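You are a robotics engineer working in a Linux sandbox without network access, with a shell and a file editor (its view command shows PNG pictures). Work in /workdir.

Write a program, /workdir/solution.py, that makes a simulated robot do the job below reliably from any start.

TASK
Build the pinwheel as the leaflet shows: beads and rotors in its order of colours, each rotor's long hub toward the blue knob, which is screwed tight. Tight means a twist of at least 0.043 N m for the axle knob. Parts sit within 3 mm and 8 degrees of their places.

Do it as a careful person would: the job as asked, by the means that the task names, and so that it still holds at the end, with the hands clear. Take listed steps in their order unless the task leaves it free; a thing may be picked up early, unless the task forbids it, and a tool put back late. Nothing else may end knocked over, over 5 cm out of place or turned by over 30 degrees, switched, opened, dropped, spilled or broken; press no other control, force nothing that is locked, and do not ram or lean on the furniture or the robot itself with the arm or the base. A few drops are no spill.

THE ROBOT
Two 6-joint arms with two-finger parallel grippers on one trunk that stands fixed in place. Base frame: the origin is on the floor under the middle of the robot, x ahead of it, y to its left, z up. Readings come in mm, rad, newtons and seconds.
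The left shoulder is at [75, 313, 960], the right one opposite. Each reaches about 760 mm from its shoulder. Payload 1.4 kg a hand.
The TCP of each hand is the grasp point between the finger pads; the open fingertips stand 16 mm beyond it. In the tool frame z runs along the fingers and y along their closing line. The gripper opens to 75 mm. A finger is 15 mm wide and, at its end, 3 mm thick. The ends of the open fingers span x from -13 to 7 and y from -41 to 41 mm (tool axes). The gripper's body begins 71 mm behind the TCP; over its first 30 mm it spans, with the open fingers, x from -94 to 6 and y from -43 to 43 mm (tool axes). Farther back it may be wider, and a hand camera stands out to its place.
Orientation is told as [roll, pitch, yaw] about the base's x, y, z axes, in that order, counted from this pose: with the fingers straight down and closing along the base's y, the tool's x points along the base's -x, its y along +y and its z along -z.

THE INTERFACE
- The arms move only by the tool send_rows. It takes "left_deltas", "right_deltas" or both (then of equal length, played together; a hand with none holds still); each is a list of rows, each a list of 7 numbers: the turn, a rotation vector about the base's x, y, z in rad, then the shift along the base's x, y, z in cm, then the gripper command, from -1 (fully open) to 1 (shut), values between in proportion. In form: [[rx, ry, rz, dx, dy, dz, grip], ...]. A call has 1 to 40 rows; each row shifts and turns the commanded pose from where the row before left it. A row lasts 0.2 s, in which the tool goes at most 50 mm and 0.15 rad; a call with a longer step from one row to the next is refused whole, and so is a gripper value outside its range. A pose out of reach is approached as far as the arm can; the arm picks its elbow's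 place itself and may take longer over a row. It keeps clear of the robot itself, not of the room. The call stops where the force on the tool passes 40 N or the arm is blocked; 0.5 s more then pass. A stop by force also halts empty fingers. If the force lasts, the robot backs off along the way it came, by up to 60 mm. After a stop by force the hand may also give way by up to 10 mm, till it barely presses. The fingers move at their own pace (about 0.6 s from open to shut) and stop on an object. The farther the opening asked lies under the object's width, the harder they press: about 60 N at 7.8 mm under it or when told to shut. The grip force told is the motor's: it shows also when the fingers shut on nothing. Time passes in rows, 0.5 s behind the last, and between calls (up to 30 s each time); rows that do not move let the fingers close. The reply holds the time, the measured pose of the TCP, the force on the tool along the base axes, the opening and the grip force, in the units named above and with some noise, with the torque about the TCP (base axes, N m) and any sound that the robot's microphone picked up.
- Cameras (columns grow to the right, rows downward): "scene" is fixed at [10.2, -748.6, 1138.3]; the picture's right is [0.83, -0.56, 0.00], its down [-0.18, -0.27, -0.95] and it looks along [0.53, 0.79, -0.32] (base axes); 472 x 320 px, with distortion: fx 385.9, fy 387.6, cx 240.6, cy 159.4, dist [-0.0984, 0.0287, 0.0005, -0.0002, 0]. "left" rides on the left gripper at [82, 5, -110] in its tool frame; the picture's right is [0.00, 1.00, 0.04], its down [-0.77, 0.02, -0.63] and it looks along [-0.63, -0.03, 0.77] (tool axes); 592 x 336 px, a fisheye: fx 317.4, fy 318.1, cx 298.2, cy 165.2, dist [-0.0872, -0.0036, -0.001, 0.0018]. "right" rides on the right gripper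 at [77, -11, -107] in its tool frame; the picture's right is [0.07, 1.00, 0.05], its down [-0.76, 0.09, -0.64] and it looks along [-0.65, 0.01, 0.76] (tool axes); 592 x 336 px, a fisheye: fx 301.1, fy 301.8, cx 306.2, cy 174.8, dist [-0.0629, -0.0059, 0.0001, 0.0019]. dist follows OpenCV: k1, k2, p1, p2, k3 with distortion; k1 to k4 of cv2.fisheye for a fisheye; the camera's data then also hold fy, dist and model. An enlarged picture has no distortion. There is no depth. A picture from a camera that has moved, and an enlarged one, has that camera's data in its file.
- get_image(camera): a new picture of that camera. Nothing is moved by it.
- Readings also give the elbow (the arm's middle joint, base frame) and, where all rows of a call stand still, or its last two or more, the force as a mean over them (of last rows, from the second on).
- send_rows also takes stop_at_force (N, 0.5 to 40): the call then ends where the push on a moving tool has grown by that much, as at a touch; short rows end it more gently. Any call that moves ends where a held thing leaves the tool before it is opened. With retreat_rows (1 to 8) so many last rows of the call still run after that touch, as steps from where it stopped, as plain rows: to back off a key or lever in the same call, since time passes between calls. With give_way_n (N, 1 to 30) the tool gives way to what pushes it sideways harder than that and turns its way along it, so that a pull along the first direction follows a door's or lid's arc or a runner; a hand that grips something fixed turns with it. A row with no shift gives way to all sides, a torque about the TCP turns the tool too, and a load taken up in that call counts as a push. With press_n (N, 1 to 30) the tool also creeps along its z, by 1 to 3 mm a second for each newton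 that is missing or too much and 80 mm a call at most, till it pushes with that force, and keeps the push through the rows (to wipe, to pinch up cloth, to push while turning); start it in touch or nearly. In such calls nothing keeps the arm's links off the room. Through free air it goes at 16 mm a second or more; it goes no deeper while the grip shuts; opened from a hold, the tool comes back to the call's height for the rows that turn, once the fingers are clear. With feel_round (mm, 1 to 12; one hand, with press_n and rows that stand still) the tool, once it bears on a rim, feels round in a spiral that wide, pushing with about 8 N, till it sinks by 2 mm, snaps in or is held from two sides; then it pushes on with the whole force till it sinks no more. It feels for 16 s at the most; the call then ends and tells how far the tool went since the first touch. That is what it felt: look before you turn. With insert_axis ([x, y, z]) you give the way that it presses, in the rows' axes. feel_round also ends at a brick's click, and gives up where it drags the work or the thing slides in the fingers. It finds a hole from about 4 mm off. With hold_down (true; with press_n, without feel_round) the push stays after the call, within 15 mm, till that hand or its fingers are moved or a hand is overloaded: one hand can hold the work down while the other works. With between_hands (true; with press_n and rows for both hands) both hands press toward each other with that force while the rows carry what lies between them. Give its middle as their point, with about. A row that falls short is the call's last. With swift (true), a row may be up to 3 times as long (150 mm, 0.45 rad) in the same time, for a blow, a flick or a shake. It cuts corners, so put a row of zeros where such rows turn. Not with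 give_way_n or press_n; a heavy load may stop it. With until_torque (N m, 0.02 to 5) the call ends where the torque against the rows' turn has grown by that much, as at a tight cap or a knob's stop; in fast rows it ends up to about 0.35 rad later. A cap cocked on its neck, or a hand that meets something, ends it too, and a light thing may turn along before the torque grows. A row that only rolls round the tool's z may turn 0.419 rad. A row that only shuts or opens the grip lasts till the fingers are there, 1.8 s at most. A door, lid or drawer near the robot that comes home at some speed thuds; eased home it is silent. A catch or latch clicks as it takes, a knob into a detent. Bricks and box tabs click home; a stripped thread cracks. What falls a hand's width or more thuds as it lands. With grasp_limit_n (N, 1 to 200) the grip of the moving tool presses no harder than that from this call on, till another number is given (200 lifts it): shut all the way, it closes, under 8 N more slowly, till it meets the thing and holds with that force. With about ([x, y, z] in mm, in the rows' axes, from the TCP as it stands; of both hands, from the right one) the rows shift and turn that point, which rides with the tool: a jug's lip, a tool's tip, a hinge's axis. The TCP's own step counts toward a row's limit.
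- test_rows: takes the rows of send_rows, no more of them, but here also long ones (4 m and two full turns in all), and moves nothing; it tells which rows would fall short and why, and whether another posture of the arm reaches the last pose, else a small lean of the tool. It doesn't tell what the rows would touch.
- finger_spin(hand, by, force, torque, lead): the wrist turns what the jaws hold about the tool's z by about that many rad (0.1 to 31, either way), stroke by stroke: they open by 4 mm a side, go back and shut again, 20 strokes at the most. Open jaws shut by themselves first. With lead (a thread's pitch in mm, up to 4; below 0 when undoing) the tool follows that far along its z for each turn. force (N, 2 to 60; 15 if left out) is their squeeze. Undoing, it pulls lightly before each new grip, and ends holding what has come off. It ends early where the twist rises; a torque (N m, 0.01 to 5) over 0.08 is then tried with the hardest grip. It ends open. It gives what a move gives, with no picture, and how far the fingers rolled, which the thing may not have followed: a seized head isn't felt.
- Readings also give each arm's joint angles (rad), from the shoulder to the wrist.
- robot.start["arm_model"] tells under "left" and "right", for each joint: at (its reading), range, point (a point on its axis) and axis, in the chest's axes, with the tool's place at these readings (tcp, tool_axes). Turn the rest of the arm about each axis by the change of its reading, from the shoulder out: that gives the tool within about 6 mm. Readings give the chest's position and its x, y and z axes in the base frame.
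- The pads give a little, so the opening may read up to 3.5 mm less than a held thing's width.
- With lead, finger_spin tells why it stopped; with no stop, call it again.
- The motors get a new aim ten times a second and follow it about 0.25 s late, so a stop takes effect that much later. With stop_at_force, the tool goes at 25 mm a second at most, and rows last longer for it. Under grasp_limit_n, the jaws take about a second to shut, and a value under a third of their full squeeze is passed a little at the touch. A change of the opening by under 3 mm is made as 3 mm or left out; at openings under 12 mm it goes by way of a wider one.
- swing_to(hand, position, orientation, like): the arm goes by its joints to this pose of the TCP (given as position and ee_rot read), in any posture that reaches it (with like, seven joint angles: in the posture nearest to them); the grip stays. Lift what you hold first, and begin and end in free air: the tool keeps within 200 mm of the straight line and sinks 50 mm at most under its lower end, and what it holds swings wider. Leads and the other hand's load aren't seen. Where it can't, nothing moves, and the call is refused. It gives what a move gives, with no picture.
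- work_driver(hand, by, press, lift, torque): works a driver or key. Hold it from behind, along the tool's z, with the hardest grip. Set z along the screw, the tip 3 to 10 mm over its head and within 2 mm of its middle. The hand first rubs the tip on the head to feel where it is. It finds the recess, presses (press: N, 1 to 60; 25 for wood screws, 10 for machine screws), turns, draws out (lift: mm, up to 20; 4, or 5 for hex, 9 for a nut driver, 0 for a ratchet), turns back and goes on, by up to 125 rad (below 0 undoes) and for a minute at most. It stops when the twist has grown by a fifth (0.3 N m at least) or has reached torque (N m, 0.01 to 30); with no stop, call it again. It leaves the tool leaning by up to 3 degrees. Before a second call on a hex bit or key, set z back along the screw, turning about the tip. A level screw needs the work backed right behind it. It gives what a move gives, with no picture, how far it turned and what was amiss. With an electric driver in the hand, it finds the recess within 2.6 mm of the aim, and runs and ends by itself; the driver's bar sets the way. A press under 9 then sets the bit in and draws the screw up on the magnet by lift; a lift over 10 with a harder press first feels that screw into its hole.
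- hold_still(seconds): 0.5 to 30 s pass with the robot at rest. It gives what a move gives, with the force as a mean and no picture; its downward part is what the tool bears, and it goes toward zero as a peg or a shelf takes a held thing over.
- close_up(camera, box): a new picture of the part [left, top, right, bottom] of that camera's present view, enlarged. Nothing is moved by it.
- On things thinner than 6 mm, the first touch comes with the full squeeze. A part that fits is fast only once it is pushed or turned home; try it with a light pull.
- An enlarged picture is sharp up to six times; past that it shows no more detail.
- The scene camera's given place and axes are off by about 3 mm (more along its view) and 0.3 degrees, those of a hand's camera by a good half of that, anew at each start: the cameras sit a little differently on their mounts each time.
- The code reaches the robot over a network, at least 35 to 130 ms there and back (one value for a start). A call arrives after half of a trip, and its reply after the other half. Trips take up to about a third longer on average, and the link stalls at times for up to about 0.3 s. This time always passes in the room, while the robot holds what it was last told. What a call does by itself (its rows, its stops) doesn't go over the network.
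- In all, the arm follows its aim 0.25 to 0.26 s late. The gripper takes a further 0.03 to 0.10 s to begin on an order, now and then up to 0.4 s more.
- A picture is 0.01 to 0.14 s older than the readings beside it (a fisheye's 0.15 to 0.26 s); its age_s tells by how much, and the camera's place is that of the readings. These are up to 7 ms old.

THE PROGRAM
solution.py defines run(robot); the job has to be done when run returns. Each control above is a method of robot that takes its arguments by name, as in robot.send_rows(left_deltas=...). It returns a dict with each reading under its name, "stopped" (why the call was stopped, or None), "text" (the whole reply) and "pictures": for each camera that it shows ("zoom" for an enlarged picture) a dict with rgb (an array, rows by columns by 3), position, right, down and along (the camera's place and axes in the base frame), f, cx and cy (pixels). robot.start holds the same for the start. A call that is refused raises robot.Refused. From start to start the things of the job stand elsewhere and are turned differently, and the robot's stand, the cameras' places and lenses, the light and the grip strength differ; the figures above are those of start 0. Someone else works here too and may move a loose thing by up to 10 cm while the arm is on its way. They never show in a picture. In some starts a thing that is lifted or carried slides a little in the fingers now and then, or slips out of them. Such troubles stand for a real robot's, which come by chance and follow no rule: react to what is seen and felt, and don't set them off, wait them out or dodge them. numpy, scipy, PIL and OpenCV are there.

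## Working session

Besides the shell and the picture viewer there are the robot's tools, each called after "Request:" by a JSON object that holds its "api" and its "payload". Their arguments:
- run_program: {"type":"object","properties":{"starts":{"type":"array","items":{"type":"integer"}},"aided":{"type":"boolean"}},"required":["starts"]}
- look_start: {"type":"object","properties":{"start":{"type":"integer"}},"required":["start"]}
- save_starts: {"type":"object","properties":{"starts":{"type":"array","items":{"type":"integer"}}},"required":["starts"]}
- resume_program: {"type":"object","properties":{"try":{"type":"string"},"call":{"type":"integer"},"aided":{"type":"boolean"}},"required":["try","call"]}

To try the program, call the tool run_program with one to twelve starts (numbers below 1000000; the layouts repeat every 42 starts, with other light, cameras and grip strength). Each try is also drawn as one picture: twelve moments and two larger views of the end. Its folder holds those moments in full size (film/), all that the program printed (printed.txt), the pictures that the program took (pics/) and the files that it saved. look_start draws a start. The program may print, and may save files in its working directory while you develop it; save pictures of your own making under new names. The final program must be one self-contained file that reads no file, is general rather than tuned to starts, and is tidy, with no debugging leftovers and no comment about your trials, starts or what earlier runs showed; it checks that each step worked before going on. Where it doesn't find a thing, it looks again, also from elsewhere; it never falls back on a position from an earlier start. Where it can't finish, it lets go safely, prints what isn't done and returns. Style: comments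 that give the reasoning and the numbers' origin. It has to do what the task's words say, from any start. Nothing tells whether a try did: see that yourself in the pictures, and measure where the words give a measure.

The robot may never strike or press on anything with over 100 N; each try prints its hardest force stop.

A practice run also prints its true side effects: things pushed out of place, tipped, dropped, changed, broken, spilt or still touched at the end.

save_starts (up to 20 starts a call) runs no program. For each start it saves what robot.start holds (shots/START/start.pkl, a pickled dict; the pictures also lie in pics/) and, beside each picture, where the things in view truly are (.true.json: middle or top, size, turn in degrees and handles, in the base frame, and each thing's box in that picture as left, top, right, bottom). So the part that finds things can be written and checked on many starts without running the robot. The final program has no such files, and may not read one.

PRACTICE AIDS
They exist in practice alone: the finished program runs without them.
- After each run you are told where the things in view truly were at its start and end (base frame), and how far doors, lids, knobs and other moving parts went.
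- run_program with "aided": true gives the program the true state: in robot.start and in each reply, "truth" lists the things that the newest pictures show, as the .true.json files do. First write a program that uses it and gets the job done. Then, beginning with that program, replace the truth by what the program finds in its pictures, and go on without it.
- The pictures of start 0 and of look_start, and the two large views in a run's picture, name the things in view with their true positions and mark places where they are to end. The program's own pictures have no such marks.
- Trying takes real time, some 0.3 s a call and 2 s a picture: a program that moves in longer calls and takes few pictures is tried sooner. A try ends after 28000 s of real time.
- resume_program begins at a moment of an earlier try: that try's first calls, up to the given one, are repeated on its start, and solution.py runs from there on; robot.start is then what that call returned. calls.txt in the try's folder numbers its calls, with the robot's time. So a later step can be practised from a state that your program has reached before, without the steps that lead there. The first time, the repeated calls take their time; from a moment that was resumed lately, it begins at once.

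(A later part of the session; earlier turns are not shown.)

```bash
cd /workdir && cat src/b_view.py src/e_arm.py
```

```text
# ---------------------------------------------------------------- pictures

class View:
    """A picture with its lens and the place that we believe it was taken from."""

    def __init__(self, picture):
        self.rgb = picture["rgb"]
        self.image = self.rgb.astype(np.float32)
        self.size = np.array(self.rgb.shape[1::-1])
        self.f = np.array([picture["f"], picture.get("fy", picture["f"])])
        self.centre = np.array([picture["cx"], picture["cy"]])
        self.lens, self.dist = picture.get("model"), picture.get("dist")
        axes = np.array([picture["right"], picture["down"], picture["along"]]).T
        self.told = Pose(Rotation.from_matrix(axes).as_matrix(), picture["position"])
        self.pose = self.told
        self.screens = []   # solids that are known to stand in the way

    def bend(self, c):
        """Points in the camera's axes to distorted, normalised picture coordinates."""
        k = self.dist
        if self.lens == "fisheye":
            r = np.hypot(c[..., 0], c[..., 1]) + 1e-9
            t = np.arctan2(r, c[..., 2])
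            s = np.minimum(t, 1.4) ** 2     # the polynomial means nothing beyond the lens's rim
            return c[..., :2] * (t * (1 + s * (k[0] + s * (k[1] + s * (k[2] + s * k[3])))) / r)[..., None]
        u = c[..., :2] / np.maximum(c[..., 2:], 1e-3)
        if self.lens == "radial":           # the tangential terms stay under 0.3 px
            s = np.minimum((u ** 2).sum(-1, keepdims=True), 1.0)
            u = u * (1 + s * (k[0] + s * (k[1] + s * k[4])))
        return u

    def project(self, points, pose=None):
        return self.bend((pose or self.pose).inv()(points)) * self.f + self.centre

    def rays(self, pixels):
        want = (np.asarray(pixels, float) - self.centre) / self.f
        r = np.linalg.norm(want, axis=-1, keepdims=True) + 1e-9
        t = np.linspace(0, 1.4, 400)
        t = np.interp(r, self.bend(np.c_[np.sin(t), 0 * t, np.cos(t)])[:, 0], t)
        return np.concatenate([want / r * np.sin(t), np.cos(t)], -1) @ self.pose.R.T

    def on_plane(self, pixels, point, normal=Z):
        d = self.rays(pixels)
        return self.pose.p + d * ((point - self.pose.p) @ normal / (d @ normal))[..., None]

    def amended(self, screen, shift=0.0):
        """A copy with one more thing in the way, and its place corrected."""
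        view = copy.copy(self)
        view.pose, view.screens = self.pose.shifted(shift), self.screens + (screen.solids() if screen else [])
        return view

    def hidden(self, points):
        return Solids(self.screens).hide(self.pose.p, points) if self.screens else np.zeros(points.shape[:-1], bool)

    def inside(self, pixels, margin=0):
        return ((pixels >= margin) & (pixels <= self.size - 1 - margin)).all(-1)

    def sample(self, pixels, image=None):
        image = self.image if image is None else image
        flat = pixels.reshape(-1, pixels.shape[-2], 2).astype(np.float32)
        out = cv2.remap(image, flat, None, cv2.INTER_LINEAR, borderMode=cv2.BORDER_REPLICATE)
        return out.reshape(pixels.shape[:-1] + image.shape[2:])


def colour_axes(rgb):
    """Brightness, red over green and green over blue, as logarithms: shade and colour cast
    then only add a constant, and drop out of differences."""
    c = np.log(rgb + 12.0)
    return np.stack([c.mean(-1), c[..., 0] - c[..., 1], c[..., 1] - c[..., 2]], -1)


class Map:
    """A part of the table, as some views show it."""

    def __init__(self, views, low, high, step):
        x, y = np.meshgrid(np.arange(low[0], high[0], step), np.arange(low[1], high[1], step), indexing="ij")
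        self.views, self.grid, self.step, self.levels = views, np.stack([x, y, 0 * x], -1), step, {}

    def level(self, height):
        """The views laid flat onto that level and blended, the steepest counting most; NaN where none shows it."""
        if height not in self.levels:
            points = self.grid + height * Z
            colour, total = np.zeros(points.shape), np.zeros(points.shape[:2])
            for view in self.views:
                pixels, sight = view.project(points), unit(points - view.pose.p)
                known = view.inside(pixels, 2) & (sight @ view.pose.z > 0.55) & (sight[..., 2] < -0.4)
                known[known] = ~view.hidden(points[known])
                change = colour_axes(view.sample(pixels)) - colour
                if (known & (total > 0)).any():     # each picture has its own exposure and colour cast
                    change -= np.median(change[known & (total > 0)], 0)
                weight = np.minimum(ndimage.distance_transform_edt(known) * self.step / 30, 1) ** 2 * sight[..., 2] ** 10
                total += weight
                colour += change * (weight / (total + 1e-12))[..., None]
            self.levels[height] = np.where(total[..., None] > 0, colour, np.nan)
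        return self.levels[height]

    def matches(self, marks, turns, floor):
        """Scores (1 at most) and poses on the floor at which the marks are seen, best first. A mark
        is (inner, outer, cue): pairs of points on one level whose colours differ as the cue says."""
        scores = np.zeros((len(turns), *self.grid.shape[:2]), np.float32)
        for inner, outer, cue in marks:
            pad = int(norm(np.vstack([inner, outer])).max() / self.step) + 1
            value = np.float32(self.level(3 * round((floor + inner[0, 2]) / 3)) @ unit(np.array(cue, float)))
            shifted = np.lib.stride_tricks.sliding_window_view(np.pad(value, pad, constant_values=np.nan), value.shape)
            for score, turn in zip(scores, turns):
                i, o = (np.rint(turned(rot(Z, turn), p) / self.step).astype(int).T + pad for p in (inner, outer))
                change = np.nan_to_num(shifted[i[0], i[1]] - shifted[o[0], o[1]])
                score += (change / (np.abs(change) + 0.12)).sum(0) / sum(len(mark[0]) for mark in marks)
        best = scores.max(0)
        top = best == ndimage.maximum_filter(best, int(22 / self.step) | 1)
        found = zip(best[top], np.asarray(turns)[scores.argmax(0)[top]], self.grid[top] + floor * Z)
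        return [(score, Pose(rot(Z, turn), place)) for score, turn, place in sorted(found, key=lambda f: -f[0])[:8]]


# ---------------------------------------------------------------- an arm
# Link lengths and joint ranges are those of robot.start["arm_model"]. The joints here are the
# turn of the base, three pitches, and the wrist's swing and roll, counted alike for both arms.

LOW = np.array([-2.5, -1.535, 0.3, -1.535, -1.535, -2.059])
HIGH = np.array([2.5, 2.059, 3.054, 1.535, 1.535, 2.059])
SHOULDER, UPPER_ARM, FOREARM, KNUCKLE = (20, 0, 40.9), (0, 0, 264), (245, 0, 60), (74, 0, 0)
TOOL = Pose(rot(Y, np.pi / 2), (166.2, 0, -44.1))   # in the frame of the roll joint

# Measured with the cameras, per joint: how far a link bends under its load (rad per N m), the
# play of the gears, and how far friction keeps the motor behind its aim (rad).
SAG = np.array([0, 0.55, 1.1, 4.5, 14, 0]) / 1000
PLAY = np.array([2.6, 1, 0, 0.7, 1.3, 1]) / 1000
LAG = np.array([0.7, 3.5, 3.5, 14, 11, 11]) / 1000
STIFFNESS = np.array([400, 350, 500, 10.5, 10.5, 10.5])     # N m per rad between aim and motor, from the force readings

# The finger on the +y side, from its pad outwards, as measured with the other hand's camera.
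FINGER = np.array([(6.5, 0, 16), (-6, 0, 16), (6.5, 3, 16), (-6, 3, 16), (6.5, 22, -49), (6.5, 0, -66), (6.5, 22, -66),
                   (-75, 0, -52), (-75, 22, -52), (-92, 0, -66), (-92, 22, -66)])

FELL_SHORT = "it fell short"


def links(q):
    """Frames of the upper arm, forearm, knuckle and tool, from the arm's base."""
    q = np.asarray(q, float)
    upper = Pose(rot(Z, q[..., 0])) @ Pose(rot(Y, q[..., 1]), SHOULDER)
    fore = upper @ Pose(rot(Y, q[..., 2] - np.pi / 2), UPPER_ARM)
    knuckle = fore @ Pose(rot(Y, q[..., 3]), FOREARM)
    return upper, fore, knuckle, knuckle @ Pose(rot(Z, q[..., 4]) @ rot(X, q[..., 5]), KNUCKLE) @ TOOL


def joints_for(tool):
    """The inverse of links, with the elbow up; out of reach, the elbow comes out straight."""
    wrist = tool @ TOOL.inv()
    yaw = heading(wrist.p)
    wrist = Pose(rot(Z, -yaw)) @ wrist
    pitch = np.arctan2(-wrist.x[..., 2], wrist.x[..., 0])
    r = wrist.p[..., 0] - SHOULDER[0] - KNUCKLE[0] * np.cos(pitch)
    z = wrist.p[..., 2] - SHOULDER[2] + KNUCKLE[0] * np.sin(pitch)
    a, b = norm(UPPER_ARM), norm(FOREARM)
    bend = np.arccos(np.clip((r * r + z * z - a * a - b * b) / (2 * a * b), -1, 1))
    shoulder = np.arctan2(r, z) - np.arctan2(b * np.sin(bend), a + b * np.cos(bend))
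    elbow = bend + np.arctan2(FOREARM[2], FOREARM[0])
    return np.stack([yaw, shoulder, elbow, wrap(pitch - shoulder - elbow + np.pi / 2),
                     np.arcsin(np.clip(wrist.x[..., 1], -1, 1)), np.arctan2(-wrist.z[..., 1], wrist.y[..., 1])], -1)


def sag(q):
    """How far the arm's own weight bends each joint; masses (kg) are estimates for such an arm."""
    upper, fore, knuckle, tool = links(q)
    wrist = knuckle(KNUCKLE)
    masses = (1.47, (upper.p + fore.p) / 2), (0.98, (fore.p + knuckle.p) / 2), (0.87, knuckle((64, 0, 0))), \
        (0.6, tool((-44, 0, -85)))
    axes = (upper.p, upper.y), (fore.p, upper.y), (knuckle.p, upper.y), (wrist, knuckle.z)
    load = np.zeros(np.shape(q))
    for j, (point, axis) in enumerate(axes):
        load[..., j + 1] = sum(dot(np.cross(at - point, -9.81e-3 * mass * Z), axis) for mass, at in masses[j:])
    return SAG * load


def rod(a, b, radius, n):
    return np.c_[np.linspace(a, b, n), np.linspace(*np.broadcast_to(radius, 2), n)]


class Arm:
    """One arm. Poses and joints are true ones, as far as the calibration knows them, unless
    they are called read or aimed: those are in the robot's own, uncorrected terms."""

    def __init__(self, robot, side):
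        start, model = robot.start, robot.start["arm_model"][side]
        chest = Pose(np.transpose(start["chest axes"]), start["chest position"])
        self.robot, self.side = robot, side
        self.stand = Pose(p=chest(model["point"][0]))
        self.outward = np.sign(self.stand.p[1])
        self.rest = np.array([0, 0, 1.5, 1.3, 0, 0])    # hand high over the table's edge
        self.lens = View(start["pictures"][side])
        tool = chest @ Pose(rot(rotvec(np.transpose(model["tool_axes"]))), model["tcp"])
        self.told_mount = tool.inv() @ self.lens.told
        self.read = self.aim = joints_for(self.stand.inv() @ tool)
        self.slack = np.zeros(6)    # on which side of its play each gear lies, -1 to 1
        self.bias = np.zeros(6)     # what the motors lack on top of LAG
        self.load = np.zeros(6)     # the joints' torques in a push, N m
        self.opening = self.width = start[side + "_gripper_width"]
        self.held = self.grasp = None   # the thing in the fingers, and its pose in the tool's frame
        self.set_errors(np.zeros(17))

    def set_errors(self, errors):
        self.base = self.stand.nudged(errors[:6])
        self.mount = self.told_mount.nudged(errors[6:12])
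        self.offset = np.r_[0, errors[12:]]

    def true(self, read, slack):
        return read + self.offset + sag(read) - PLAY * slack

    def tool(self, q):
        return self.base @ links(q)[3]

    def joints(self, tool):
        return joints_for(self.base.inv() @ tool)

    def levers(self, q, point):
        """How a point of the tool's frame moves with each joint, mm per rad."""
        moved = self.tool(q + 1e-4 * np.eye(7, 6, -1))(point)
        return (moved[1:] - moved[0]) / 1e-4

    def leeway(self, q):
        """How far the joint nearest to an end of its range is from it."""
        return np.minimum(q - self.offset - LOW, HIGH - q + self.offset).min(-1)

    q = property(lambda self: self.true(self.read, self.slack) - SAG * self.load)
    pose = property(lambda self: self.tool(self.q))

    # ------------------------------------------------------------ its body

    def balls(self, q, width, load=None):
        """Balls (x, y, z, radius) that cover the arm; load is points that ride with the tool."""
        upper, fore, knuckle, tool = (self.base @ link for link in links(q))
        finger = np.vstack([rod((4.5, 1.7, 14), (-5, 1.7, 14), 2, 4), rod((3.5, 2.7, 7), (-10, 2.7, 7), 3, 4),
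                            rod((2, 4.5, -3), (-17, 4.5, -3), 5, 3), rod((0, 7, -18), (-29, 7, -18), 8, 3),
                            rod((-2, 11, -36), (-44, 11, -36), 12, 3), rod((-4, 14, -60), (-82, 14, -60), 15, 5)])
        finger[:, 1] += width / 2
        plate = np.c_[corners((-76, -36, -80), (-12, 36, -80))[::2], np.full(4, 22)]
        plate = np.vstack([plate, rod((-80, 0, -80), (-8, 0, -80), 17, 2)])
        hand = np.vstack([finger, finger * [1, -1, 1, 1], plate, rod((-44, 0, -102), (-44, 0, -170), (42, 36), 3),
                          rod((0, 0, -118), self.mount.p - 8 * self.mount.z, (12, 20), 5)]
                         + ([] if load is None else [np.c_[load, np.zeros(len(load))]]))
        parts = ((tool, hand), (knuckle, np.array([(0, 0, 0, 48), (40, 0, 45, 38), (74, 0, 60, 42)])),
                 (fore, np.vstack([(0, 0, 0, 55), rod((50, 0, 58), (200, 0, 60), 40, 4)])),
                 (upper, rod((0, 0, 150), (0, 0, 210), 45, 2)))
        return np.concatenate([frame(b[:, :3]) for frame, b in parts], -2), np.concatenate([b[:, 3] for _, b in parts])

    def screens(self, tool):
        """The fingers and the hand, as solids that block a view."""
        finger = FINGER + Y * self.width / 2
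        bodies = finger, finger * [1, -1, 1], corners((-94, -45, -85), (6, 45, -66)), drum(30, -190, -85) - 44 * X
        return [hull(tool(body)) for body in bodies]

    # ------------------------------------------------------------ moving

    def take(self, reply):
        tool = Pose(Rotation.from_euler("xyz", reply[self.side + "_ee_rot"]).as_matrix() @ rot(Y, np.pi),
                    reply[self.side + "_position"])
        read = joints_for(self.stand.inv() @ tool)
        self.slack = np.clip(self.slack + (read - self.read) / 0.004, -1, 1)
        self.read, self.width = read, reply[self.side + "_gripper_width"]
        self.moment, self.posture = np.array(reply[self.side + "_moment"]), list(reply[self.side + "_joint angles"])
        if self.held:
            self.held.pose = self.pose @ self.grasp

    def free_joints(self):
        """Rows don't move an arm that has been pushed past the end of a joint's range; a swing does."""
        self.aim = np.clip(self.aim, LOW + 0.01, HIGH - 0.01)
        tool = self.stand @ links(self.aim)[3]
        angles = Rotation.from_matrix(tool.R @ rot(Y, np.pi)).as_euler("xyz")
        self.take(self.robot.swing_to(hand=self.side, position=tool.p.tolist(), orientation=angles.tolist(), like=self.posture))

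    def send(self, aims, **options):
        """One row for each set of aimed joints. Tells why the robot stopped, if it did."""
        if np.maximum(LOW - self.aim, self.aim - HIGH).max() > 0.01:
            self.free_joints()
        poses = links(np.vstack([self.aim, np.clip(aims, LOW, HIGH)]))[3]
        poses.p = poses.p.round(1)  # the robot rounds each shift so, and the errors would add up
        steps = poses[:-1].step_to(poses[1:])
        rows = np.c_[steps[:, 3:], steps[:, :3] / 10, np.full(len(steps), np.clip(1 - self.opening / 37.5, -1, 1))]
        for i in range(0, len(rows), 40):
            reply = self.robot.send_rows(**{self.side + "_deltas": rows[i:i + 40].tolist()}, **options)
            self.take(reply)
            stopped = reply["stopped"] or (FELL_SHORT if "out of reach" in reply["text"] else None)
            # After either the robot aims at where it is.
            self.aim = self.read if stopped else np.clip(aims[:i + 40][-1], LOW, HIGH)
            if self.held and self.width < self.held.width - 7:
                thing, self.held = self.held, None
                raise Lost(f"the {thing} slipped out of the fingers")
            if stopped:
                return stopped

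    def follow(self, path, pace=1.0, free=True, **options):
        """Along a path of joints, eased in and out, at that share of the top speed. Each motor is
        aimed ahead by its friction; free moves tell how well that worked."""
        path = np.vstack([self.q, path])
        path = np.vstack([np.linspace(a, b, 12, endpoint=False) for a, b in zip(path, path[1:])] + [path[-1]])
        tool = links(path)[3]
        steps = tool[:-1].step_to(tool[1:])
        rows = np.max([norm(steps[:, :3]) / 36, norm(steps[:, 3:]) / 0.1, np.abs(np.diff(path, axis=0)).max(1) / 0.1], 0)
        time = np.r_[0, np.cumsum(rows + 1e-9)] / pace
        speed = np.r_[0.3, 0.7, np.ones(int(time[-1]) - 1), 0.7, 0.3] if time[-1] > 2 else np.ones(int(time[-1]) + 1)
        at = np.r_[0, np.cumsum(speed)] / speed.sum() * time[-1]
        path = np.transpose([np.interp(at, time, joint) for joint in path.T])
        wanted = path - self.offset - sag(path - self.offset)
        aims, way, slack = [], np.zeros(6), self.slack
        for before, after in zip(wanted, wanted[1:]):
            way = np.clip(way + (after - before) / 0.002, -1, 1)
            slack = np.clip(slack + (after - before) / (0.004 - PLAY), -1, 1)
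            aims.append(after + PLAY * slack + LAG * way + self.bias)
        self.load = np.zeros(6)
        stopped = self.send(self.eased(aims), **options)
        if free and not stopped:
            self.bias += 0.3 * np.clip(wanted[-1] + PLAY * slack - self.read, -0.02, 0.02)
        return stopped

    def eased(self, aims):
        """After a hard push the aim lies far from the arm; this leads back to it in short rows."""
        n = int(np.abs(aims[0] - self.aim).sum() / 0.08)
        return np.vstack([np.linspace(self.aim, aims[0], n + 2)[1:-1], aims])

    def slide(self, tool, pace=0.3, free=True, **options):
        """In a straight line to this pose."""
        pose = self.pose
        return self.follow(self.joints(pose.stepped(np.outer(np.arange(1, 7) / 6, pose.step_to(tool)))), pace, free, **options)

    def nudge(self, point, to, pace=0.2, free=True, **options):
        """Takes a point of the tool's frame to a place by the three big joints alone: the wrist's
        joints stick and slip, so they are best left standing in fine work."""
        q = self.q
        for _ in range(3):
            q[:3] += np.linalg.solve(self.levers(q, point)[:3].T, to - self.tool(q)(point))
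        return self.follow(q, pace, free, **options)

    def creep(self, point, shifts):
        """Like nudge, but by a row for each shift from the present aim, so that the friction stays
        taken up as it is."""
        steps = np.linalg.solve(self.levers(self.q, point)[:3].T, shifts.T).T
        return self.send(self.aim + np.c_[steps, 0 * steps])

    def settle(self, tool, point=(0, 0, 0), within=1.0, turn=1.2 * DEG):
        for _ in range(6):
            if norm(self.pose.step_to(tool)[3:]) > turn:
                self.slide(tool)
                turn *= 1.3
            elif norm(self.pose(point) - tool(point)) > within:
                self.nudge(point, tool(point))
            else:
                break

    def lean(self, tool, point, force):
        """Aims each motor beyond this pose by what it takes to put that force on the point. Just
        aiming deeper would fold the soft wrist instead."""
        q = self.joints(tool)
        self.load = self.levers(q, point) @ force / 1000
        bend = self.load / STIFFNESS
        aim = q - (self.q - self.read) + bend + LAG * np.tanh(bend / LAG) + self.bias
        return self.send(np.linspace(self.aim, aim, int(np.abs(aim - self.aim).sum() / 0.04) + 3)[1:])

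    def grip(self, opening, **options):
        self.opening = opening
        self.send([self.aim], **options)

    # ------------------------------------------------------------ its camera

    def picture(self, around=None, margin=6):
        """The whole view, or a close-up that takes in the given points."""
        time.sleep(0.4)     # pictures are up to 0.26 s old, and must show the arm at rest
        if around is None:
            view = View(self.robot.get_image(camera=self.side)["pictures"][self.side])
        else:
            u = self.lens.project(around, self.pose @ self.mount)
            # Close-ups are square, and six times is as sharp as they get.
            half = np.clip(np.ptp(u, axis=0).max() / 2 + margin, self.lens.size[0] / 12, self.lens.size[1] / 2)
            middle = np.clip((u.min(0) + u.max(0)) / 2, half, self.lens.size - half)
            box = np.rint(np.r_[middle - half, middle + half]).astype(int).tolist()
            view = View(self.robot.close_up(camera=self.side, box=box)["pictures"]["zoom"])
        view.arm, view.slack = self, self.slack
        view.read = joints_for(self.stand.inv() @ view.told @ self.told_mount.inv())
        self.place(view)
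        return view

    def place(self, view):
        tool = self.tool(self.true(view.read, view.slack))
        view.pose, view.screens = tool @ self.mount, self.screens(tool)
```

```bash
cd /workdir && cat src/h_handle.py src/k_build.py; cat tools/seq.py; python tools/seq.py sp,ro 049
```

```text
# ---------------------------------------------------------------- picking and putting

HOVER = 45      # height from which a thing is looked at last and taken; over all that lies round it
MARGIN = 5.5    # between each open finger and the thing
DETOUR = 2.5    # as much strain as it is worth to put a thing down and take it anew


def strain(room, arm, thing, grips, places):
    """For each grip and each column of places, how hard it is for the arm to hold the thing at all
    of that column: near the end of a joint's range, stretched out or close to something.
    Infinite where it can't."""
    clearance = room.gauge(arm, [thing], thing.width + 2 * MARGIN)
    q = arm.joints(places[:, None] @ grips[:, None])
    leeway = arm.leeway(q).min(0)
    cost = np.where(leeway > 0.03, 0.02 / leeway ** 2 + 3 * np.clip(1.1 - q[..., 2].min(0), 0, 1), np.inf)
    for at in q:
        fine = np.isfinite(cost)
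        if fine.any():
            gap = clearance(at[fine])
            # The balls stand up to 4 mm proud of the real hand, so a slight overlap is a last resort.
            cost[fine] += np.where(gap > -4, 4 / np.maximum(gap, 1) + 3 * np.maximum(1 - gap, 0), np.inf)
    return cost


def along(poses, way, distances):
    """A row of the poses for each distance."""
    return poses[None].shifted(np.reshape(distances, (-1, 1, 1)) * way)


class Choice:
    """Per arm and grip, the easiest column of the places: its strain and its first pose."""

    def __init__(self, room, thing, places):
        self.grips, dislike = thing.grips()
        cost = np.array([strain(room, arm, thing, self.grips, places) for arm in room.arms])
        self.cost, self.poses = cost.min(2) + dislike / 2, places[0, cost.argmin(2)]

    @classmethod
    def lying(cls, room, thing, pose, drawback=0.0):
        choice = cls(room, thing, along(thing.alike(pose), Z, [0, HOVER]))
        choice.cost += drawback
        return choice

    def to(self, other):
        return (self.cost + other.cost).min()


def free_spots(room, thing):
    """Poses all over the table in which the thing could lie, each the roomiest for 60 mm round,
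    and what speaks against each."""
    n = 6000
    places = np.c_[RANDOM.uniform(215, 560, n), RANDOM.uniform(-450, 450, n), np.zeros(n)]
    places[:, 2] = room.floor(places)
    poses = Pose(rot(Z, RANDOM.uniform(-np.pi, np.pi, n)), places) @ thing.resting()
    # The table's edge isn't known, but there is table all over between the things on it.
    table = Solids([hull(np.vstack([t.points() * [1, 1, 0] + z * Z for t in room.all((Tray, Foot)) for z in (0, 2000)]))])
    poses = poses[table.distance(poses(thing.pose.inv()(thing.focus()))).max(1) < -10]
    others = Solids([s for t in room.things if t is not thing for s in t.solids()])
    points = outline_points(thing, poses)
    points[..., 2] = room.table + 8     # a level at which rims and rests are met
    gap, spots = others.distance(points).min(1), []
    while gap.max() > 6:
        i = gap.argmax()
        spots.append((poses[i], max(25 - gap[i], 0) / 10))
        gap[norm(poses.p - poses.p[i]) < 60] = 0
    return spots


def look_at(room, arm, thing, wider=1):
    """Corrects the thing's pose by a close-up from where the camera is, if that shows it."""
    views = [room.picture(arm, thing.focus(), [thing], 18 * wider)]
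    fit = thing.fit(views, np.multiply(thing.lying_spread, [wider, wider, 1, 1, 1, wider]))
    if thing.is_seen(fit, views):
        thing.pose = fit.pose
        return True
    return False


def seize(room, arm, thing, grip, way):
    """Closes the fingers on the thing, coming from that way."""
    tool = thing.pose @ grip
    if norm(arm.pose.p - tool.p - way) > 15:
        room.go(arm, arm.joints(tool.shifted(way)))
    arm.grip(thing.width + 2 * MARGIN)
    arm.slide(tool.shifted(25 * unit(way)))
    arm.settle(tool.shifted(25 * unit(way)), 16 * Z, 1.5)
    arm.slide(tool, 0.2, False)
    for _ in range(2):
        if norm(arm.pose(16 * Z) - tool(16 * Z)) > 1.2:
            arm.nudge(16 * Z, tool(16 * Z), free=False)
    arm.grip(0, grasp_limit_n=thing.squeeze)
    if not -4.5 < arm.width - thing.width < 1.5:    # the pads give by up to 3.5 mm
        arm.grip(max(arm.width, thing.width) + 2 * MARGIN)
        arm.slide(tool.shifted(way), free=False)
        raise Lost(f"the fingers missed the {thing}")
    arm.held, arm.grasp = thing, arm.pose.inv() @ thing.pose
    arm.grasp = arm.grasp.shifted(-Y * (arm.grasp @ grip).p[1])     # the jaws have centred it


def pick(room, thing, here, there):
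    """Takes the thing in the way that suits both choices best. Gives the arm, and the pose there."""
    best = np.unravel_index((here.cost + there.cost).argmin(), here.cost.shape)
    arm, grip, thing.pose = room.arms[best[0]], here.grips[best[1]], here.poses[best]
    room.make_way(arm)
    arm.opening = 60
    hover = (thing.pose @ grip).shifted(HOVER * Z)
    hidden = Solids(room.solids([thing])).hide((hover @ arm.mount).p, thing.focus()).mean() > 0.3
    for from_above, wider in (hidden, 1), (True, 2.5):
        if not (from_above and room.look_from(arm, thing.focus(), Z, 0.25, 170, [thing])):
            room.go(arm, arm.joints(hover))
        if look_at(room, arm, thing, wider):
            break
    else:
        raise Lost(f"the {thing} isn't where it was")
    seize(room, arm, thing, grip, HOVER * Z)
    arm.slide((thing.pose @ grip).shifted(HOVER * Z), free=False)
    return arm, there.poses[best]


def let_go(arm, thing, way):
    arm.held = None
    arm.grip(thing.width + 2 * MARGIN)
    arm.slide(arm.pose.shifted(way), 0.4, False)


def put(room, arm, pose):
    thing, tool = arm.held, pose @ arm.grasp.inv()
    room.go(arm, arm.joints(tool.shifted(HOVER * Z)))
    arm.slide(tool, 0.2, False)
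    let_go(arm, thing, HOVER * Z)
    thing.pose = pose


def fetch(room, thing, there):
    """Gives the arm that holds the thing in a grip with which it can take it there. Where no grip
    suits both ends well, the thing is first moved to a spot from which one does."""
    here = Choice.lying(room, thing, thing.pose)
    if here.to(there) > here.cost.min() + there.cost.min() + DETOUR:
        spots = [Choice.lying(room, thing, *spot) for spot in free_spots(room, thing)]
        spot = min(spots, key=lambda s: here.to(s) + s.to(there), default=here)
        if spot.to(there) + here.to(spot) - here.cost.min() < here.to(there) - 0.5:
            put(room, *pick(room, thing, here, spot))
            here = spot
    if not np.isfinite(here.to(there)):
        raise NoWay(f"no grip suits the {thing}")
    return pick(room, thing, here, there)[0]


# ---------------------------------------------------------------- the job

# How deep each part goes, at scale 1, as measured on the built pinwheel.
STICK_DEPTH, BLOCK_DEPTH, KNOB_DEPTH = 23.7, 18.0, 9.4


def places_on(host, thing, spins, depth):
    """The poses that the hand must be able to give a part: before the mouth, and well on."""
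    mouth, shares = host.mouth(), np.linspace(0, 1, 4)
    places = along(mouth @ spins, mouth.z, [25, *-shares * min(depth, 80 if mouth.z[2] > 0.9 else 45)])
    return places @ Pose(rot(Z, np.r_[0, -shares * thing.stroke][:, None]))


def choice_at(room, host, thing, spins, depth):
    """An arm suits the worse the fewer places the other one has to watch from."""
    there = Choice(room, thing, places_on(host, thing, spins, depth))
    for cost, arm in zip(there.cost, room.arms):
        cost += 150 / (1 + len(sightlines(room, room.other(arm), host.mouth(), thing.sights, [thing, host])[0]))
    return there


def axle_spin(room, block, stick):
    """The block fits the square stick in four ways. This is the one that suits the arms best."""
    lying, costs = block.pose, []
    for k in range(4):
        trips = [(Choice.lying(room, block, lying), choice_at(room, stick, block, stick.spins()[[k]], BLOCK_DEPTH))]
        block.pose = stick.mouth().shifted(-BLOCK_DEPTH * Z) @ stick.spins()[k]
        trips += [(Choice.lying(room, part, part.pose), choice_at(room, block, part, part.spins(), part.height + 15))
                  for part in room.all((Spacer, Rotor, Knob))]
        block.pose = lying
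        costs.append(sum(min(a.to(b), a.cost.min() + b.cost.min() + DETOUR, 100) for a, b in trips))
    return stick.spins()[[np.argmin(costs)]]


def set_down(room, arm):
    """Puts what the arm holds on a free spot, as it lies there by itself."""
    thing, best = arm.held, (np.inf, None)
    for spot, drawback in free_spots(room, thing):
        poses = thing.alike(spot)
        cost = drawback + strain(room, arm, thing, arm.grasp.inv()[None], along(poses, Z, [0, HOVER]))[0]
        best = min(best, (cost.min(), poses[cost.argmin()]), key=lambda pair: pair[0])
    if not np.isfinite(best[0]):
        raise NoWay(f"no place to put the {thing} down")
    put(room, arm, best[1])


def join(room, thing, host, depth):
    spins = axle_spin(room, thing, host) if isinstance(thing, Block) else thing.spins()
    arm = fetch(room, thing, choice_at(room, host, thing, spins, depth))
    cost = strain(room, arm, thing, arm.grasp.inv()[None], places_on(host, thing, spins, depth))
    if not np.isfinite(cost.min()):
        raise NoWay(f"the {thing} can't be fitted in the grip that it is in")
    kind = Screwing if isinstance(thing, Knob) else Threading if isinstance(thing, Turned) else Seating
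    if not kind(room, arm, host, spins[cost.argmin()]).complete(depth):
        raise Trouble(f"the {thing} isn't home")


def mount(room, thing, host, depth):
    """Fetches a part and joins it to its host, starting afresh when something goes amiss."""
    for _ in range(8):
        try:
            return join(room, thing, host, depth * Thing.scale)
        except Trouble as trouble:
            holder = room.holder()
            if not holder and not isinstance(trouble, (Lost, NoWay)):
                raise
            print(f"{trouble}; starting that step afresh")
            if holder:
                set_down(room, holder)
                follow_foot(room)
            else:
                find_again(room, thing)
    raise Trouble(f"the {thing} couldn't be fitted")


def steps(room):
    """Each part in the leaflet's order, with its host and its depth."""
    bead_colours, rotor_colours = read_leaflet(room)
    foot, stick, block, knob = (room.all(kind)[0] for kind in (Foot, Stick, Block, Knob))
    beads = sorted(room.all(Bead), key=lambda bead: bead_colours.index(bead.colour))
    rotors = sorted(room.all(Rotor), key=lambda rotor: rotor_colours.index(rotor.colour))
    first, last = room.all(Spacer)
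    yield stick, foot, STICK_DEPTH
    for i, bead in enumerate(beads):
        yield bead, stick, Stick.height - STICK_DEPTH - i * Bead.height
    yield block, stick, BLOCK_DEPTH
    depth = Block.shaft
    for thing in first, *rotors, last:
        yield thing, block, depth
        depth -= thing.height
    yield knob, block, KNOB_DEPTH


def build(room):
    try:
        calibrate(room)
    except Trouble as trouble:  # someone may have moved the foot meanwhile
        print(f"{trouble}; calibrating afresh")
        calibrate(room)
    survey(room)
    for thing, host, depth in steps(room):
        mount(room, thing, host, depth)
        room.built.append(thing)


def run(robot):
    room = Room(robot)
    try:
        build(room)
        print("The pinwheel is built and its knob is tight.")
    except Exception as trouble:    # whatever it is, the hands still have to come clear
        fitted = ", ".join(str(thing) for thing in room.built[1:]) or "nothing"
        print(f"The pinwheel isn't finished: {trouble}. Fitted so far: {fitted}; all other parts are still to be fitted.")
    try:
        if room.holder():
            set_down(room, room.holder())
        room.rest()
    except (Trouble, robot.Refused) as trouble:
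        print(f"The hands couldn't be taken clear: {trouble}.")
import sys,re,glob
kinds=sys.argv[1].split(',')
for d in sorted(sum([glob.glob(f'/workdir/runs/{a}*') for a in sys.argv[2:]],[])):
    try: t=open(d+'/log.txt').read()
    except: continue
    for part in t.split('CHECKPOINT')[1:]:
        p=re.findall(r'picked \w+ (\w+) (\w)',part)
        if not p or p[-1][0][:2] not in kinds: continue
        o=[]
        for l in part.split('\n'):
            m=re.search(r'(glance|deep) (None|\[[^\]]*\])',l)
            if m:
                if m[2]=='None': o.append('N')
                else: v=[float(x) for x in m[2][1:-1].split()]; o.append('%s%.0f/%.0f'%(m[1][0],-v[2],(v[0]**2+v[1]**2)**.5) if m[1]=='glance' else 'D%.0f'%-v[2])
            elif 'measured' in l: o.append('|')
            elif 'stir' in l: o.append('s')
            elif 'drawn' in l: o.append('dr'+l.split()[-1])
            elif 'push' in l: o.append('P%d'%l.count(':'))
        print(d.split('/')[-1].replace('_start',':'),p[-1][0][:2],' '.join(o))
049:42 sp | g4/1 D10 s D10 | N s N | g3/2 D10 s D10 | g3/2 D11 s D11 | g4/7 s g6/8 | N s N | N s N | g0/3 s g-1/6 | N s N | g3/7 s g5/9 | g3/2 D10 s D11 | g-0/10 s g0/10 | N s N | g0/4 s g4/3 D11 s D11 | g4/3 D15
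049:42 ro | g-0/3 s g3/1 D14
049:42 ro | g3/0 D15
049:42 ro | g4/2 D16
049:42 sp | g4/4 D15
049:43 sp | g1/1 s g2/2 D9 s D15
049:43 ro | g1/0 D8 s D17
049:43 ro | g0/2 s g3/1 D10 s D17
049:43 ro | g3/2 D10 s D17
049:43 sp | g2/4 s g5/3 D10 s D16
049:44 sp | N s g5/1 D16
049:44 ro | g3/1 D13
049:44 ro | g4/1 D15
049:44 ro | g4/1 D11 s D16
049:44 sp | g2/2 D14
049:47 sp | g-0/2 s g-0/7 | g1/3 s g5/1 D14
049:47 ro | g2/0 D11 s D17
049:47 ro | g3/1 D11 s D10 | g3/1 D15
049:47 ro | g3/1 D14
049:47 sp | g3/5 s g6/1 D14 s D16 | g3/1 D14
049:49 sp | g3/2 D15
049:49 ro | g4/1 D11 s D11 | g3/2 D14
049:49 ro | g3/2 D14
049:49 ro | g4/4 D13
049:49 sp | g4/1 D10 s D11 | g1/4 s g5/1 D8 s D6 | g3/1 D16
049:52 sp | g2/2 D15
049:52 ro | g1/1 s g4/8 | g5/2 D10 s D17
049:52 ro | g4/1 D10 s D17
049:52 ro | g3/1 D12 s D17
049:52 sp | g3/2 D14
049:54 sp | g5/2 D17
049:54 ro | g4/1 D14
049:54 ro | g3/1 D15
049:54 ro | g4/4 D15
049:54 sp | g4/1 D16
049:60 sp | g2/2 D12
049:60 ro | g4/1 D15
```

```bash
cd /workdir && cat dev/hooks.py | head -120; cat dev/full.py | head -120; cat tools/pick.sh
```

```text
# ================= dev hooks (not in the final program)
import pickle, time, traceback
np.set_printoptions(precision=1, suppress=True, linewidth=220)
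T0 = time.time(); COUNT = [0]; NOW = [0.0]; VERB = [False]; SAVED = []; TRUTH = {}; DRAW = [True]
def say(*a):
    s = ' '.join(['[%3d %4.0f]' % (COUNT[0], NOW[0])] + [str(x) for x in a]); open('log.txt', 'a').write(s + '\n')
    if a[0] in ('DONE', 'SAID'): _print(s, flush=True)
_print = print
def print(*a, **k): say('SAID', *a)
def print_exc():
    t = traceback.format_exc(); say(t); say('SAID', t.strip().split('\n')[-1])
class Spy:
    def __init__(s, r): s.r = r; s.start = r.start; s.Refused = r.Refused; s.note(r.start)
    def note(s, r):
        NOW[0] = r.get('time_s', NOW[0]); s.last = r
        if 'truth' in r: TRUTH['now'] = r['truth']; TRUTH.setdefault('start', r['truth'])
    def __getattr__(s, n):
        def f(**k):
            r = getattr(s.r, n)(**k); COUNT[0] += 1; s.note(r)
            if r.get('stopped'): say('STOPPED', r['stopped'][:75])
            for l in r['text'].split('\n'):
                if l and n == 'send_rows' and not l.startswith(('time_s', 'left_', 'right_', 'chest', 'left joints', 'right joints', 'stopped in', 'stops so far')): say('TEXT', l[:150])
            return r
        return f
def overlay(view, fit=None, i=0, txt=''):
    im = view.rgb.astype(np.float32); im = np.clip(im * np.clip(230 / np.percentile(im, 98), 1, 2.5), 0, 255).astype(np.uint8).copy()
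    for fit in (fit if isinstance(fit, list) else [fit] if fit else []):
        p = fit.probes[i]; on = fit.on_edge[i] if hasattr(fit, 'on_edge') else np.zeros(len(p.u), bool)
        for u, o in zip(p.u, on):
            cv2.polylines(im, [np.rint(u[1:4] * 16).astype(np.int32)], False, (0, 255, 255) if o else (255, 0, 255), 1, cv2.LINE_AA, 4)
        txt += ' %.2f' % fit.shares[i]
    cv2.putText(im, txt, (4, 22), 0, 0.75, (255, 255, 255), 5); cv2.putText(im, txt, (4, 22), 0, 0.75, (200, 0, 0), 2)
    return im
def show(name, im): cv2.imwrite(name + '.jpg', im[..., ::-1], [cv2.IMWRITE_JPEG_QUALITY, 90])
_picture = Arm.picture
def picture(self, *a, **k):
    v = _picture(self, *a, **k); v.n = COUNT[0]; v.truth = TRUTH.get('now'); v.width = self.width; v.fits = {}; w = copy.copy(v); w.rgb = w.image = None; SAVED.append(w); return v
Arm.picture = picture
_fit = Thing.fit
def fit_(self, views, *a, **k):
    f = _fit(self, views, *a, **k)
    if VERB[0]: say('    fit', self, [v.n for v in views], f.x[:3], f.x[3:6] / DEG, (np.array(f.shares) * 100).round().astype(int))
    if DRAW[0]:
        for i, v in enumerate(views):
            show('f%04d_%s' % (v.n, type(self).__name__), overlay(v, f, i, '%d %s' % (v.n, self)))
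            v.__dict__.setdefault('fits', {})[str(self)] = (f.pose.R, f.pose.p, f.share)
    return f
Thing.fit = fit_
def dump(room, extra=None):
    out = []
    for v in SAVED:
        out.append(dict(n=v.n, side=v.arm.side, R=v.pose.R, p=v.pose.p, screens=v.screens, truth=v.truth, read=v.read, slack=v.slack,
                        width=v.width, fits=getattr(v, 'fits', {}), tag=getattr(v, 'tag', '')))
    pickle.dump(dict(views=out, scale=Thing.scale, table=room.table, things=[(str(t), t.pose.R, t.pose.p) for t in room.things],
                     arms={a.side: (a.base.R, a.base.p, a.mount.R, a.mount.p, a.offset) for a in room.arms}, extra=extra, wrench=WRENCH), open('log.pkl', 'wb'))
def pp(pose): return '%s z%s' % (pose.p, (pose.z * 100).round())
def dd(a, b): d = a.step_to(b); return '%s %s' % (d[:3], d[3:] / DEG)

import io, base64, zlib
class _P(pickle.Pickler):
    def persistent_id(s, o):
        if isinstance(o, type) and globals().get(o.__name__) is o and o.__module__ == Pose.__module__: return o.__name__
        if isinstance(o, Spy): return 'robot'
        if isinstance(o, np.ndarray) and o.size > 100000: return 'big'
def checkpoint(name, state):
    b = io.BytesIO(); _P(b).dump((state, Thing.scale, COUNT[0], TRUTH)); open('cp_%s.bin' % name, 'wb').write(zlib.compress(b.getvalue())); say('CHECKPOINT', name)
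def restore(robot, blob):
    class U(pickle.Unpickler):
        def persistent_load(s, n): return robot if n == 'robot' else None if n == 'big' else globals()[n]
    state, Thing.scale, COUNT[0], t = U(io.BytesIO(zlib.decompress(blob))).load(); TRUTH.update(t); return state
BLOB = None
WRENCH = []
_send = Arm.send
def send(self, aims, **o):
    r = _send(self, aims, **o); l = self.robot.last
    WRENCH.append((COUNT[0], self.side, bool(r), self.aim.copy(), self.read.copy(), np.r_[l[self.side + '_wrist_force'], l[self.side + '_moment']])); return r
Arm.send = send
def torques(read, w):
    P = links(read + 1e-4 * np.eye(7, 6, -1))[3]; J = P[0].step_to(P[1:]) / 1e-4 * [1e-3, 1e-3, 1e-3, 1, 1, 1]; return J @ w
def tr(*names): return [(t['name'][-5:], t['centre'], t['yaw'], t['tilt']) for t in TRUTH.get('now', []) if any(n in t['name'] for n in names) and t['centre'][2] > 0]
_pick = pick
def pick(*a):
    r = _pick(*a); arm = r[0]; g = arm.grasp.inv(); say('picked', arm.held, arm.side, g.p, g.z, 'w', arm.width, round(arm.held.width, 1), 'cost %.1f' % a[2].to(a[3])); return r
_gl = Joint.glance
def gl(s): r = _gl(s); say('  glance', r, 'believed', s.goal.inv()(s.thing.pose.p)); return r
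Joint.glance = gl
_mn = Joint.mouth_now
def mn(s): r = _mn(s); say('  deep', (r @ s.spin).inv()(s.thing.pose.p), 'believed', s.goal.inv()(s.thing.pose.p)); return r
Joint.mouth_now = mn
_da = Screwing.drawn_along
def da(s, b): r = _da(s, b); say('  drawn', r); return r
Screwing.drawn_along = da
_me = Joint.measure
def me(s):
    h, g = s.host.mouth(), s.arm.grasp; _me(s); say('  measured host', dd(h, s.host.mouth()), 'grasp', dd(g, s.arm.grasp))
Joint.measure = me
_in = Joint.inspect
def ins(s, depth, within): r = _in(s, depth, within); say('  inspected', s.thing, r, s.goal.inv()(s.thing.pose.p), 'want %.1f' % depth); return r
Joint.inspect = ins
_cr = Arm.creep
def cr(s, *a):
    if len(a[1]) > 30: say('     stir')
    return _cr(s, *a)
Arm.creep = cr
_le = Arm.lean; PUSH = []
def le(s, tool, point, force):
    r = _le(s, tool, point, force); PUSH.append('%d:%.1f' % (round(norm(force)), s.pose(point)[2] % 100))
    if not norm(force): say('  push', ' '.join(PUSH)); PUSH.clear()
    return r
Arm.lean = le
_tu = Screwing.turn
def tu(s, a, b, d, *k, **o):
    r = _tu(s, a, b, d, *k, **o)
    if o and (r or s.twist > 0.05) or k[0] == 0.3: say('  stroke %d %d d %.1f M %d w %.1f' % (a / DEG, s.angle / DEG, d, 1000 * s.arm.moment @ s.goal.z, s.arm.width))
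    return r
Screwing.turn = tu
_fp = find_part
def find_part(room, arm, thing, flat):
    n = COUNT[0]; r = _fp(room, arm, thing, flat)
    if not r or COUNT[0] - n > 5: say('find', thing, r, COUNT[0] - n, thing.pose.p)
    return r
FIRST, LAST = 0, 11
_survey, _mount, _steps, _run, _build = survey, mount, steps, run, build; ST = []
def survey(room): DRAW[0] = True; say('calibrated %.4f' % Thing.scale); _survey(room)
def steps(room):
    ST[:] = _steps(room); say([s[0].colour for s in ST]); return ST[:LAST]
def mount(room, *a): checkpoint('s%d' % (len(room.built) - 1), (room, list(ST))); _mount(room, *a)
_fa = find_again
def find_again(room, thing): was = thing.pose; _fa(room, thing); say('found again', thing, pp(thing.pose), 'was', pp(was))
def build(room):
    ROOM.append(room)
    try:
        if not BLOB: return _build(room)
        old, ST[:] = restore(room.left.robot, BLOB); room.__dict__.update(old.__dict__); DRAW[0] = True
        for thing, host, depth in ST[len(room.built) - 1:LAST]: mount(room, thing, host, depth); room.built.append(thing)
    except Exception: say(traceback.format_exc()); raise
ROOM = []
def run(robot):
    robot = Spy(robot); DRAW[0] = False
    if BLOB: Room.__init__ = lambda s, r: setattr(s, 'left', type('A', (), dict(robot=r)))
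    try: _run(robot)
    except Exception: print_exc()
    say('real %d s, cpu %d s' % (time.time() - T0, time.process_time())); dump(ROOM[0])
pick(){ ls $1/f*_$2.jpg | awk -F/ -v a=$3 -v b=$4 '{n=substr($2,2,4)+0; if(n>=a&&n<=b) print}' | head -${5:-99}; }
lg(){ awk -v a=$2 -v b=$3 '{n=substr($0,2,4)+0; if(n>=a&&n<=b) print}' $1/log.txt | cut -c1-${4:-140}; }
```

```bash
cd /workdir && awk '/CHECKPOINT/{n++} n==6' runs/049_start42/log.txt | cut -c1-220 | head -70
```

```text
[434  899] CHECKPOINT s5
[447  923] picked yellow spacer left [-3.8  0.  19.1] [ 0.3 -0.  -0.9] w 13.7 15.6 cost 1.8
[460  958] picked yellow spacer right [ 2.7  0.  18.4] [-0.2 -0.  -1. ] w 14.4 15.6 cost 3.3
[468  978]   measured host [ 0.6 -1.8 -1.2] [0.4 0.2 0.2] grasp [ 2.5 -1.7  0.9] [0.2 0.4 0. ]
[476  986]   glance [ 0.9 -0.7 -4.3] believed [ 0.5 -0.1 -3.7]
[479  990]   deep [-2.  -0.4 -9.8] believed [ -0.7   1.9 -15.1]
[479  990]      stir
[482  998]   deep [ -1.8   0.  -10. ] believed [ -2.2   2.8 -15.6]
[489 1012]   measured host [-1.9  2.4  0.6] [-1.1  0.3 -0.8] grasp [-1.4  0.7 -1.7] [0.3 0.1 0.1]
[498 1022]   glance None believed [ 0.5 -0.7 -3.2]
[498 1022]      stir
[501 1030]   glance None believed [ 0.7 -0.  -4.7]
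[508 1045]   measured host [-0.1 -1.4  0. ] [2.4 0.6 0.3] grasp [ 0.5 -0.3  0.1] [-0.2  0.  -0. ]
[517 1054]   glance [-1.6 -0.7 -3.3] believed [-1.5 -1.  -3.3]
[520 1058]   deep [-1.5  0.1 -9.6] believed [  0.    0.8 -15.1]
[520 1058]      stir
[523 1066]   deep [-1.1  0.3 -9.6] believed [ -1.1   2.2 -15.3]
[530 1077]   measured host [ 0.2  2.4 -0.7] [-1.5 -1.2  0.1] grasp [-0.5  1.6  0.7] [ 0.1 -0.1  0. ]
[539 1087]   glance [-0.6 -1.5 -3.1] believed [ 2.1 -0.5 -3.4]
[542 1090]   deep [  0.3  -0.3 -11.1] believed [  1.    0.2 -15.5]
[542 1090]      stir
[545 1099]   deep [ -1.   -0.1 -10.7] believed [  0.    0.7 -16.2]
[552 1110]   measured host [ 1.6 -1.   1.1] [2.  1.2 0.2] grasp [ 0.7 -2.   0.2] [-0.1 -0.2 -0. ]
[561 1120]   glance [-1.4 -6.7 -4.5] believed [ 1.3 -0.5 -4.3]
[561 1120]      stir
[564 1128]   glance [-4.  -7.4 -5.8] believed [-1.8 -1.3 -4.7]
[575 1149]   measured host [-1.8  1.   1. ] [-1.9 -0.5 -0.5] grasp [-1.6  2.4 -0.7] [-0.1  0.2 -0. ]
[584 1159]   glance None believed [-1.2 -0.3 -2.6]
[584 1159]      stir
[587 1168]   glance None believed [-2.5 -0.4 -2.8]
[594 1177]   measured host [ 0.8 -3.  -1.7] [ 1.  -0.3  0.2] grasp [ 0.7 -0.7 -0. ] [ 0.1 -0.3  0. ]
[602 1185]   glance None believed [-0.1  0.2 -3.4]
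[602 1185]      stir
[605 1194]   glance None believed [-1.1  0.7 -4.5]
[612 1207]   measured host [ 0.7  0.2 -0.3] [-1.1 -0.3  0. ] grasp [ 0.5 -1.   1.4] [0.1 0.2 0. ]
[621 1217]   glance [-3.2 -0.5 -0.2] believed [-0.8 -0.3 -3.4]
[621 1217]      stir
[624 1225]   glance [-5.6  1.8  1.1] believed [-2.4 -0.2 -3.4]
[631 1236]   measured host [4.3 0.1 3.3] [2.8 2.9 0.2] grasp [-0.7  1.1 -0.9] [-0.1  0.3 -0. ]
[640 1247]   glance None believed [ 1.2  0.2 -3. ]
[640 1247]      stir
[643 1255]   glance None believed [-0.3  0.6 -4.2]
[650 1272]   measured host [-4.3 -2.2 -2.5] [ 1.2 -1.2 -0. ] grasp [ 0.  -0.7 -0.1] [-0.3 -0.3 -0.1]
[659 1282]   glance [ 0.9 -6.8 -3. ] believed [ 2.6  0.4 -3.9]
[659 1282]      stir
[662 1290]   glance [-1.4 -8.8 -4.8] believed [-0.8 -0.3 -3.9]
[663 1293] SAID the yellow spacer doesn't go onto the brown block; starting that step afresh
[686 1342] picked yellow spacer right [ 0.4 -0.  18.5] [-0.1  0.  -1. ] w 14.4 15.6 cost 3.2
[696 1364]   measured host [0.7 0.2 0.3] [1.1 0.4 0.4] grasp [ 0.8 -0.4 -0.6] [-0.1  0.3 -0. ]
[705 1374]   glance [-1.4  0.6 -2.9] believed [-0.8 -1.6 -3.1]
[708 1377]   deep [ -2.2   2.1 -10.1] believed [ -0.1   1.8 -15.7]
[708 1377]      stir
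[711 1386]   deep [ -1.7   2.8 -10.7] believed [ -1.    2.9 -16.3]
[725 1410]   measured host [-0.6  0.1 -1.9] [-2.1 -1.2  0.1] grasp [ 0.8 -0.9 -0.6] [-0.1  0.2 -0. ]
[734 1421]   glance [-7.1 -7.5  0.1] believed [-2.6 -0.5 -3. ]
[734 1421]      stir
[737 1429]   glance [-7.7 -7.  -0.2] believed [-1.2  0.3 -4.4]
[745 1444]   measured host [-1.5  1.5  1.8] [ 0.4  0.7 -0.2] grasp [-1.6  1.3 -0. ] [-0.  -0.4 -0. ]
[754 1454]   glance None believed [ 0.6 -0.3 -3.9]
[754 1454]      stir
[757 1462]   glance None believed [ 1.  -0.2 -4.1]
[764 1475]   measured host [ 0.5 -1.9 -1.8] [-2.  -1.7  0.3] grasp [ 0.2  0.1 -0.6] [0.1 0.1 0. ]
[773 1485]   glance [-3.4 -1.4 -0.5] believed [ 0.3  0.3 -3.9]
[773 1485]      stir
[776 1494]   glance [-2.5 -1.7 -4.3] believed [ 1.3 -0.7 -4.5]
[779 1497]   deep [ -1.   -0.8 -11.2] believed [  1.6   1.3 -16.5]
[779 1497]      stir
[782 1505]   deep [ -0.9  -0.4 -10.6] believed [ -1.    2.4 -15.7]
[789 1516]   measured host [-0.2  2.6  1.5] [-0.8  0.2 -0.8] grasp [ 0.7 -0.5  0.1] [0.  0.2 0. ]
[798 1525]   glance [-2.2 -2.7 -3.7] believed [ 0.2 -1.2 -3.7]
```

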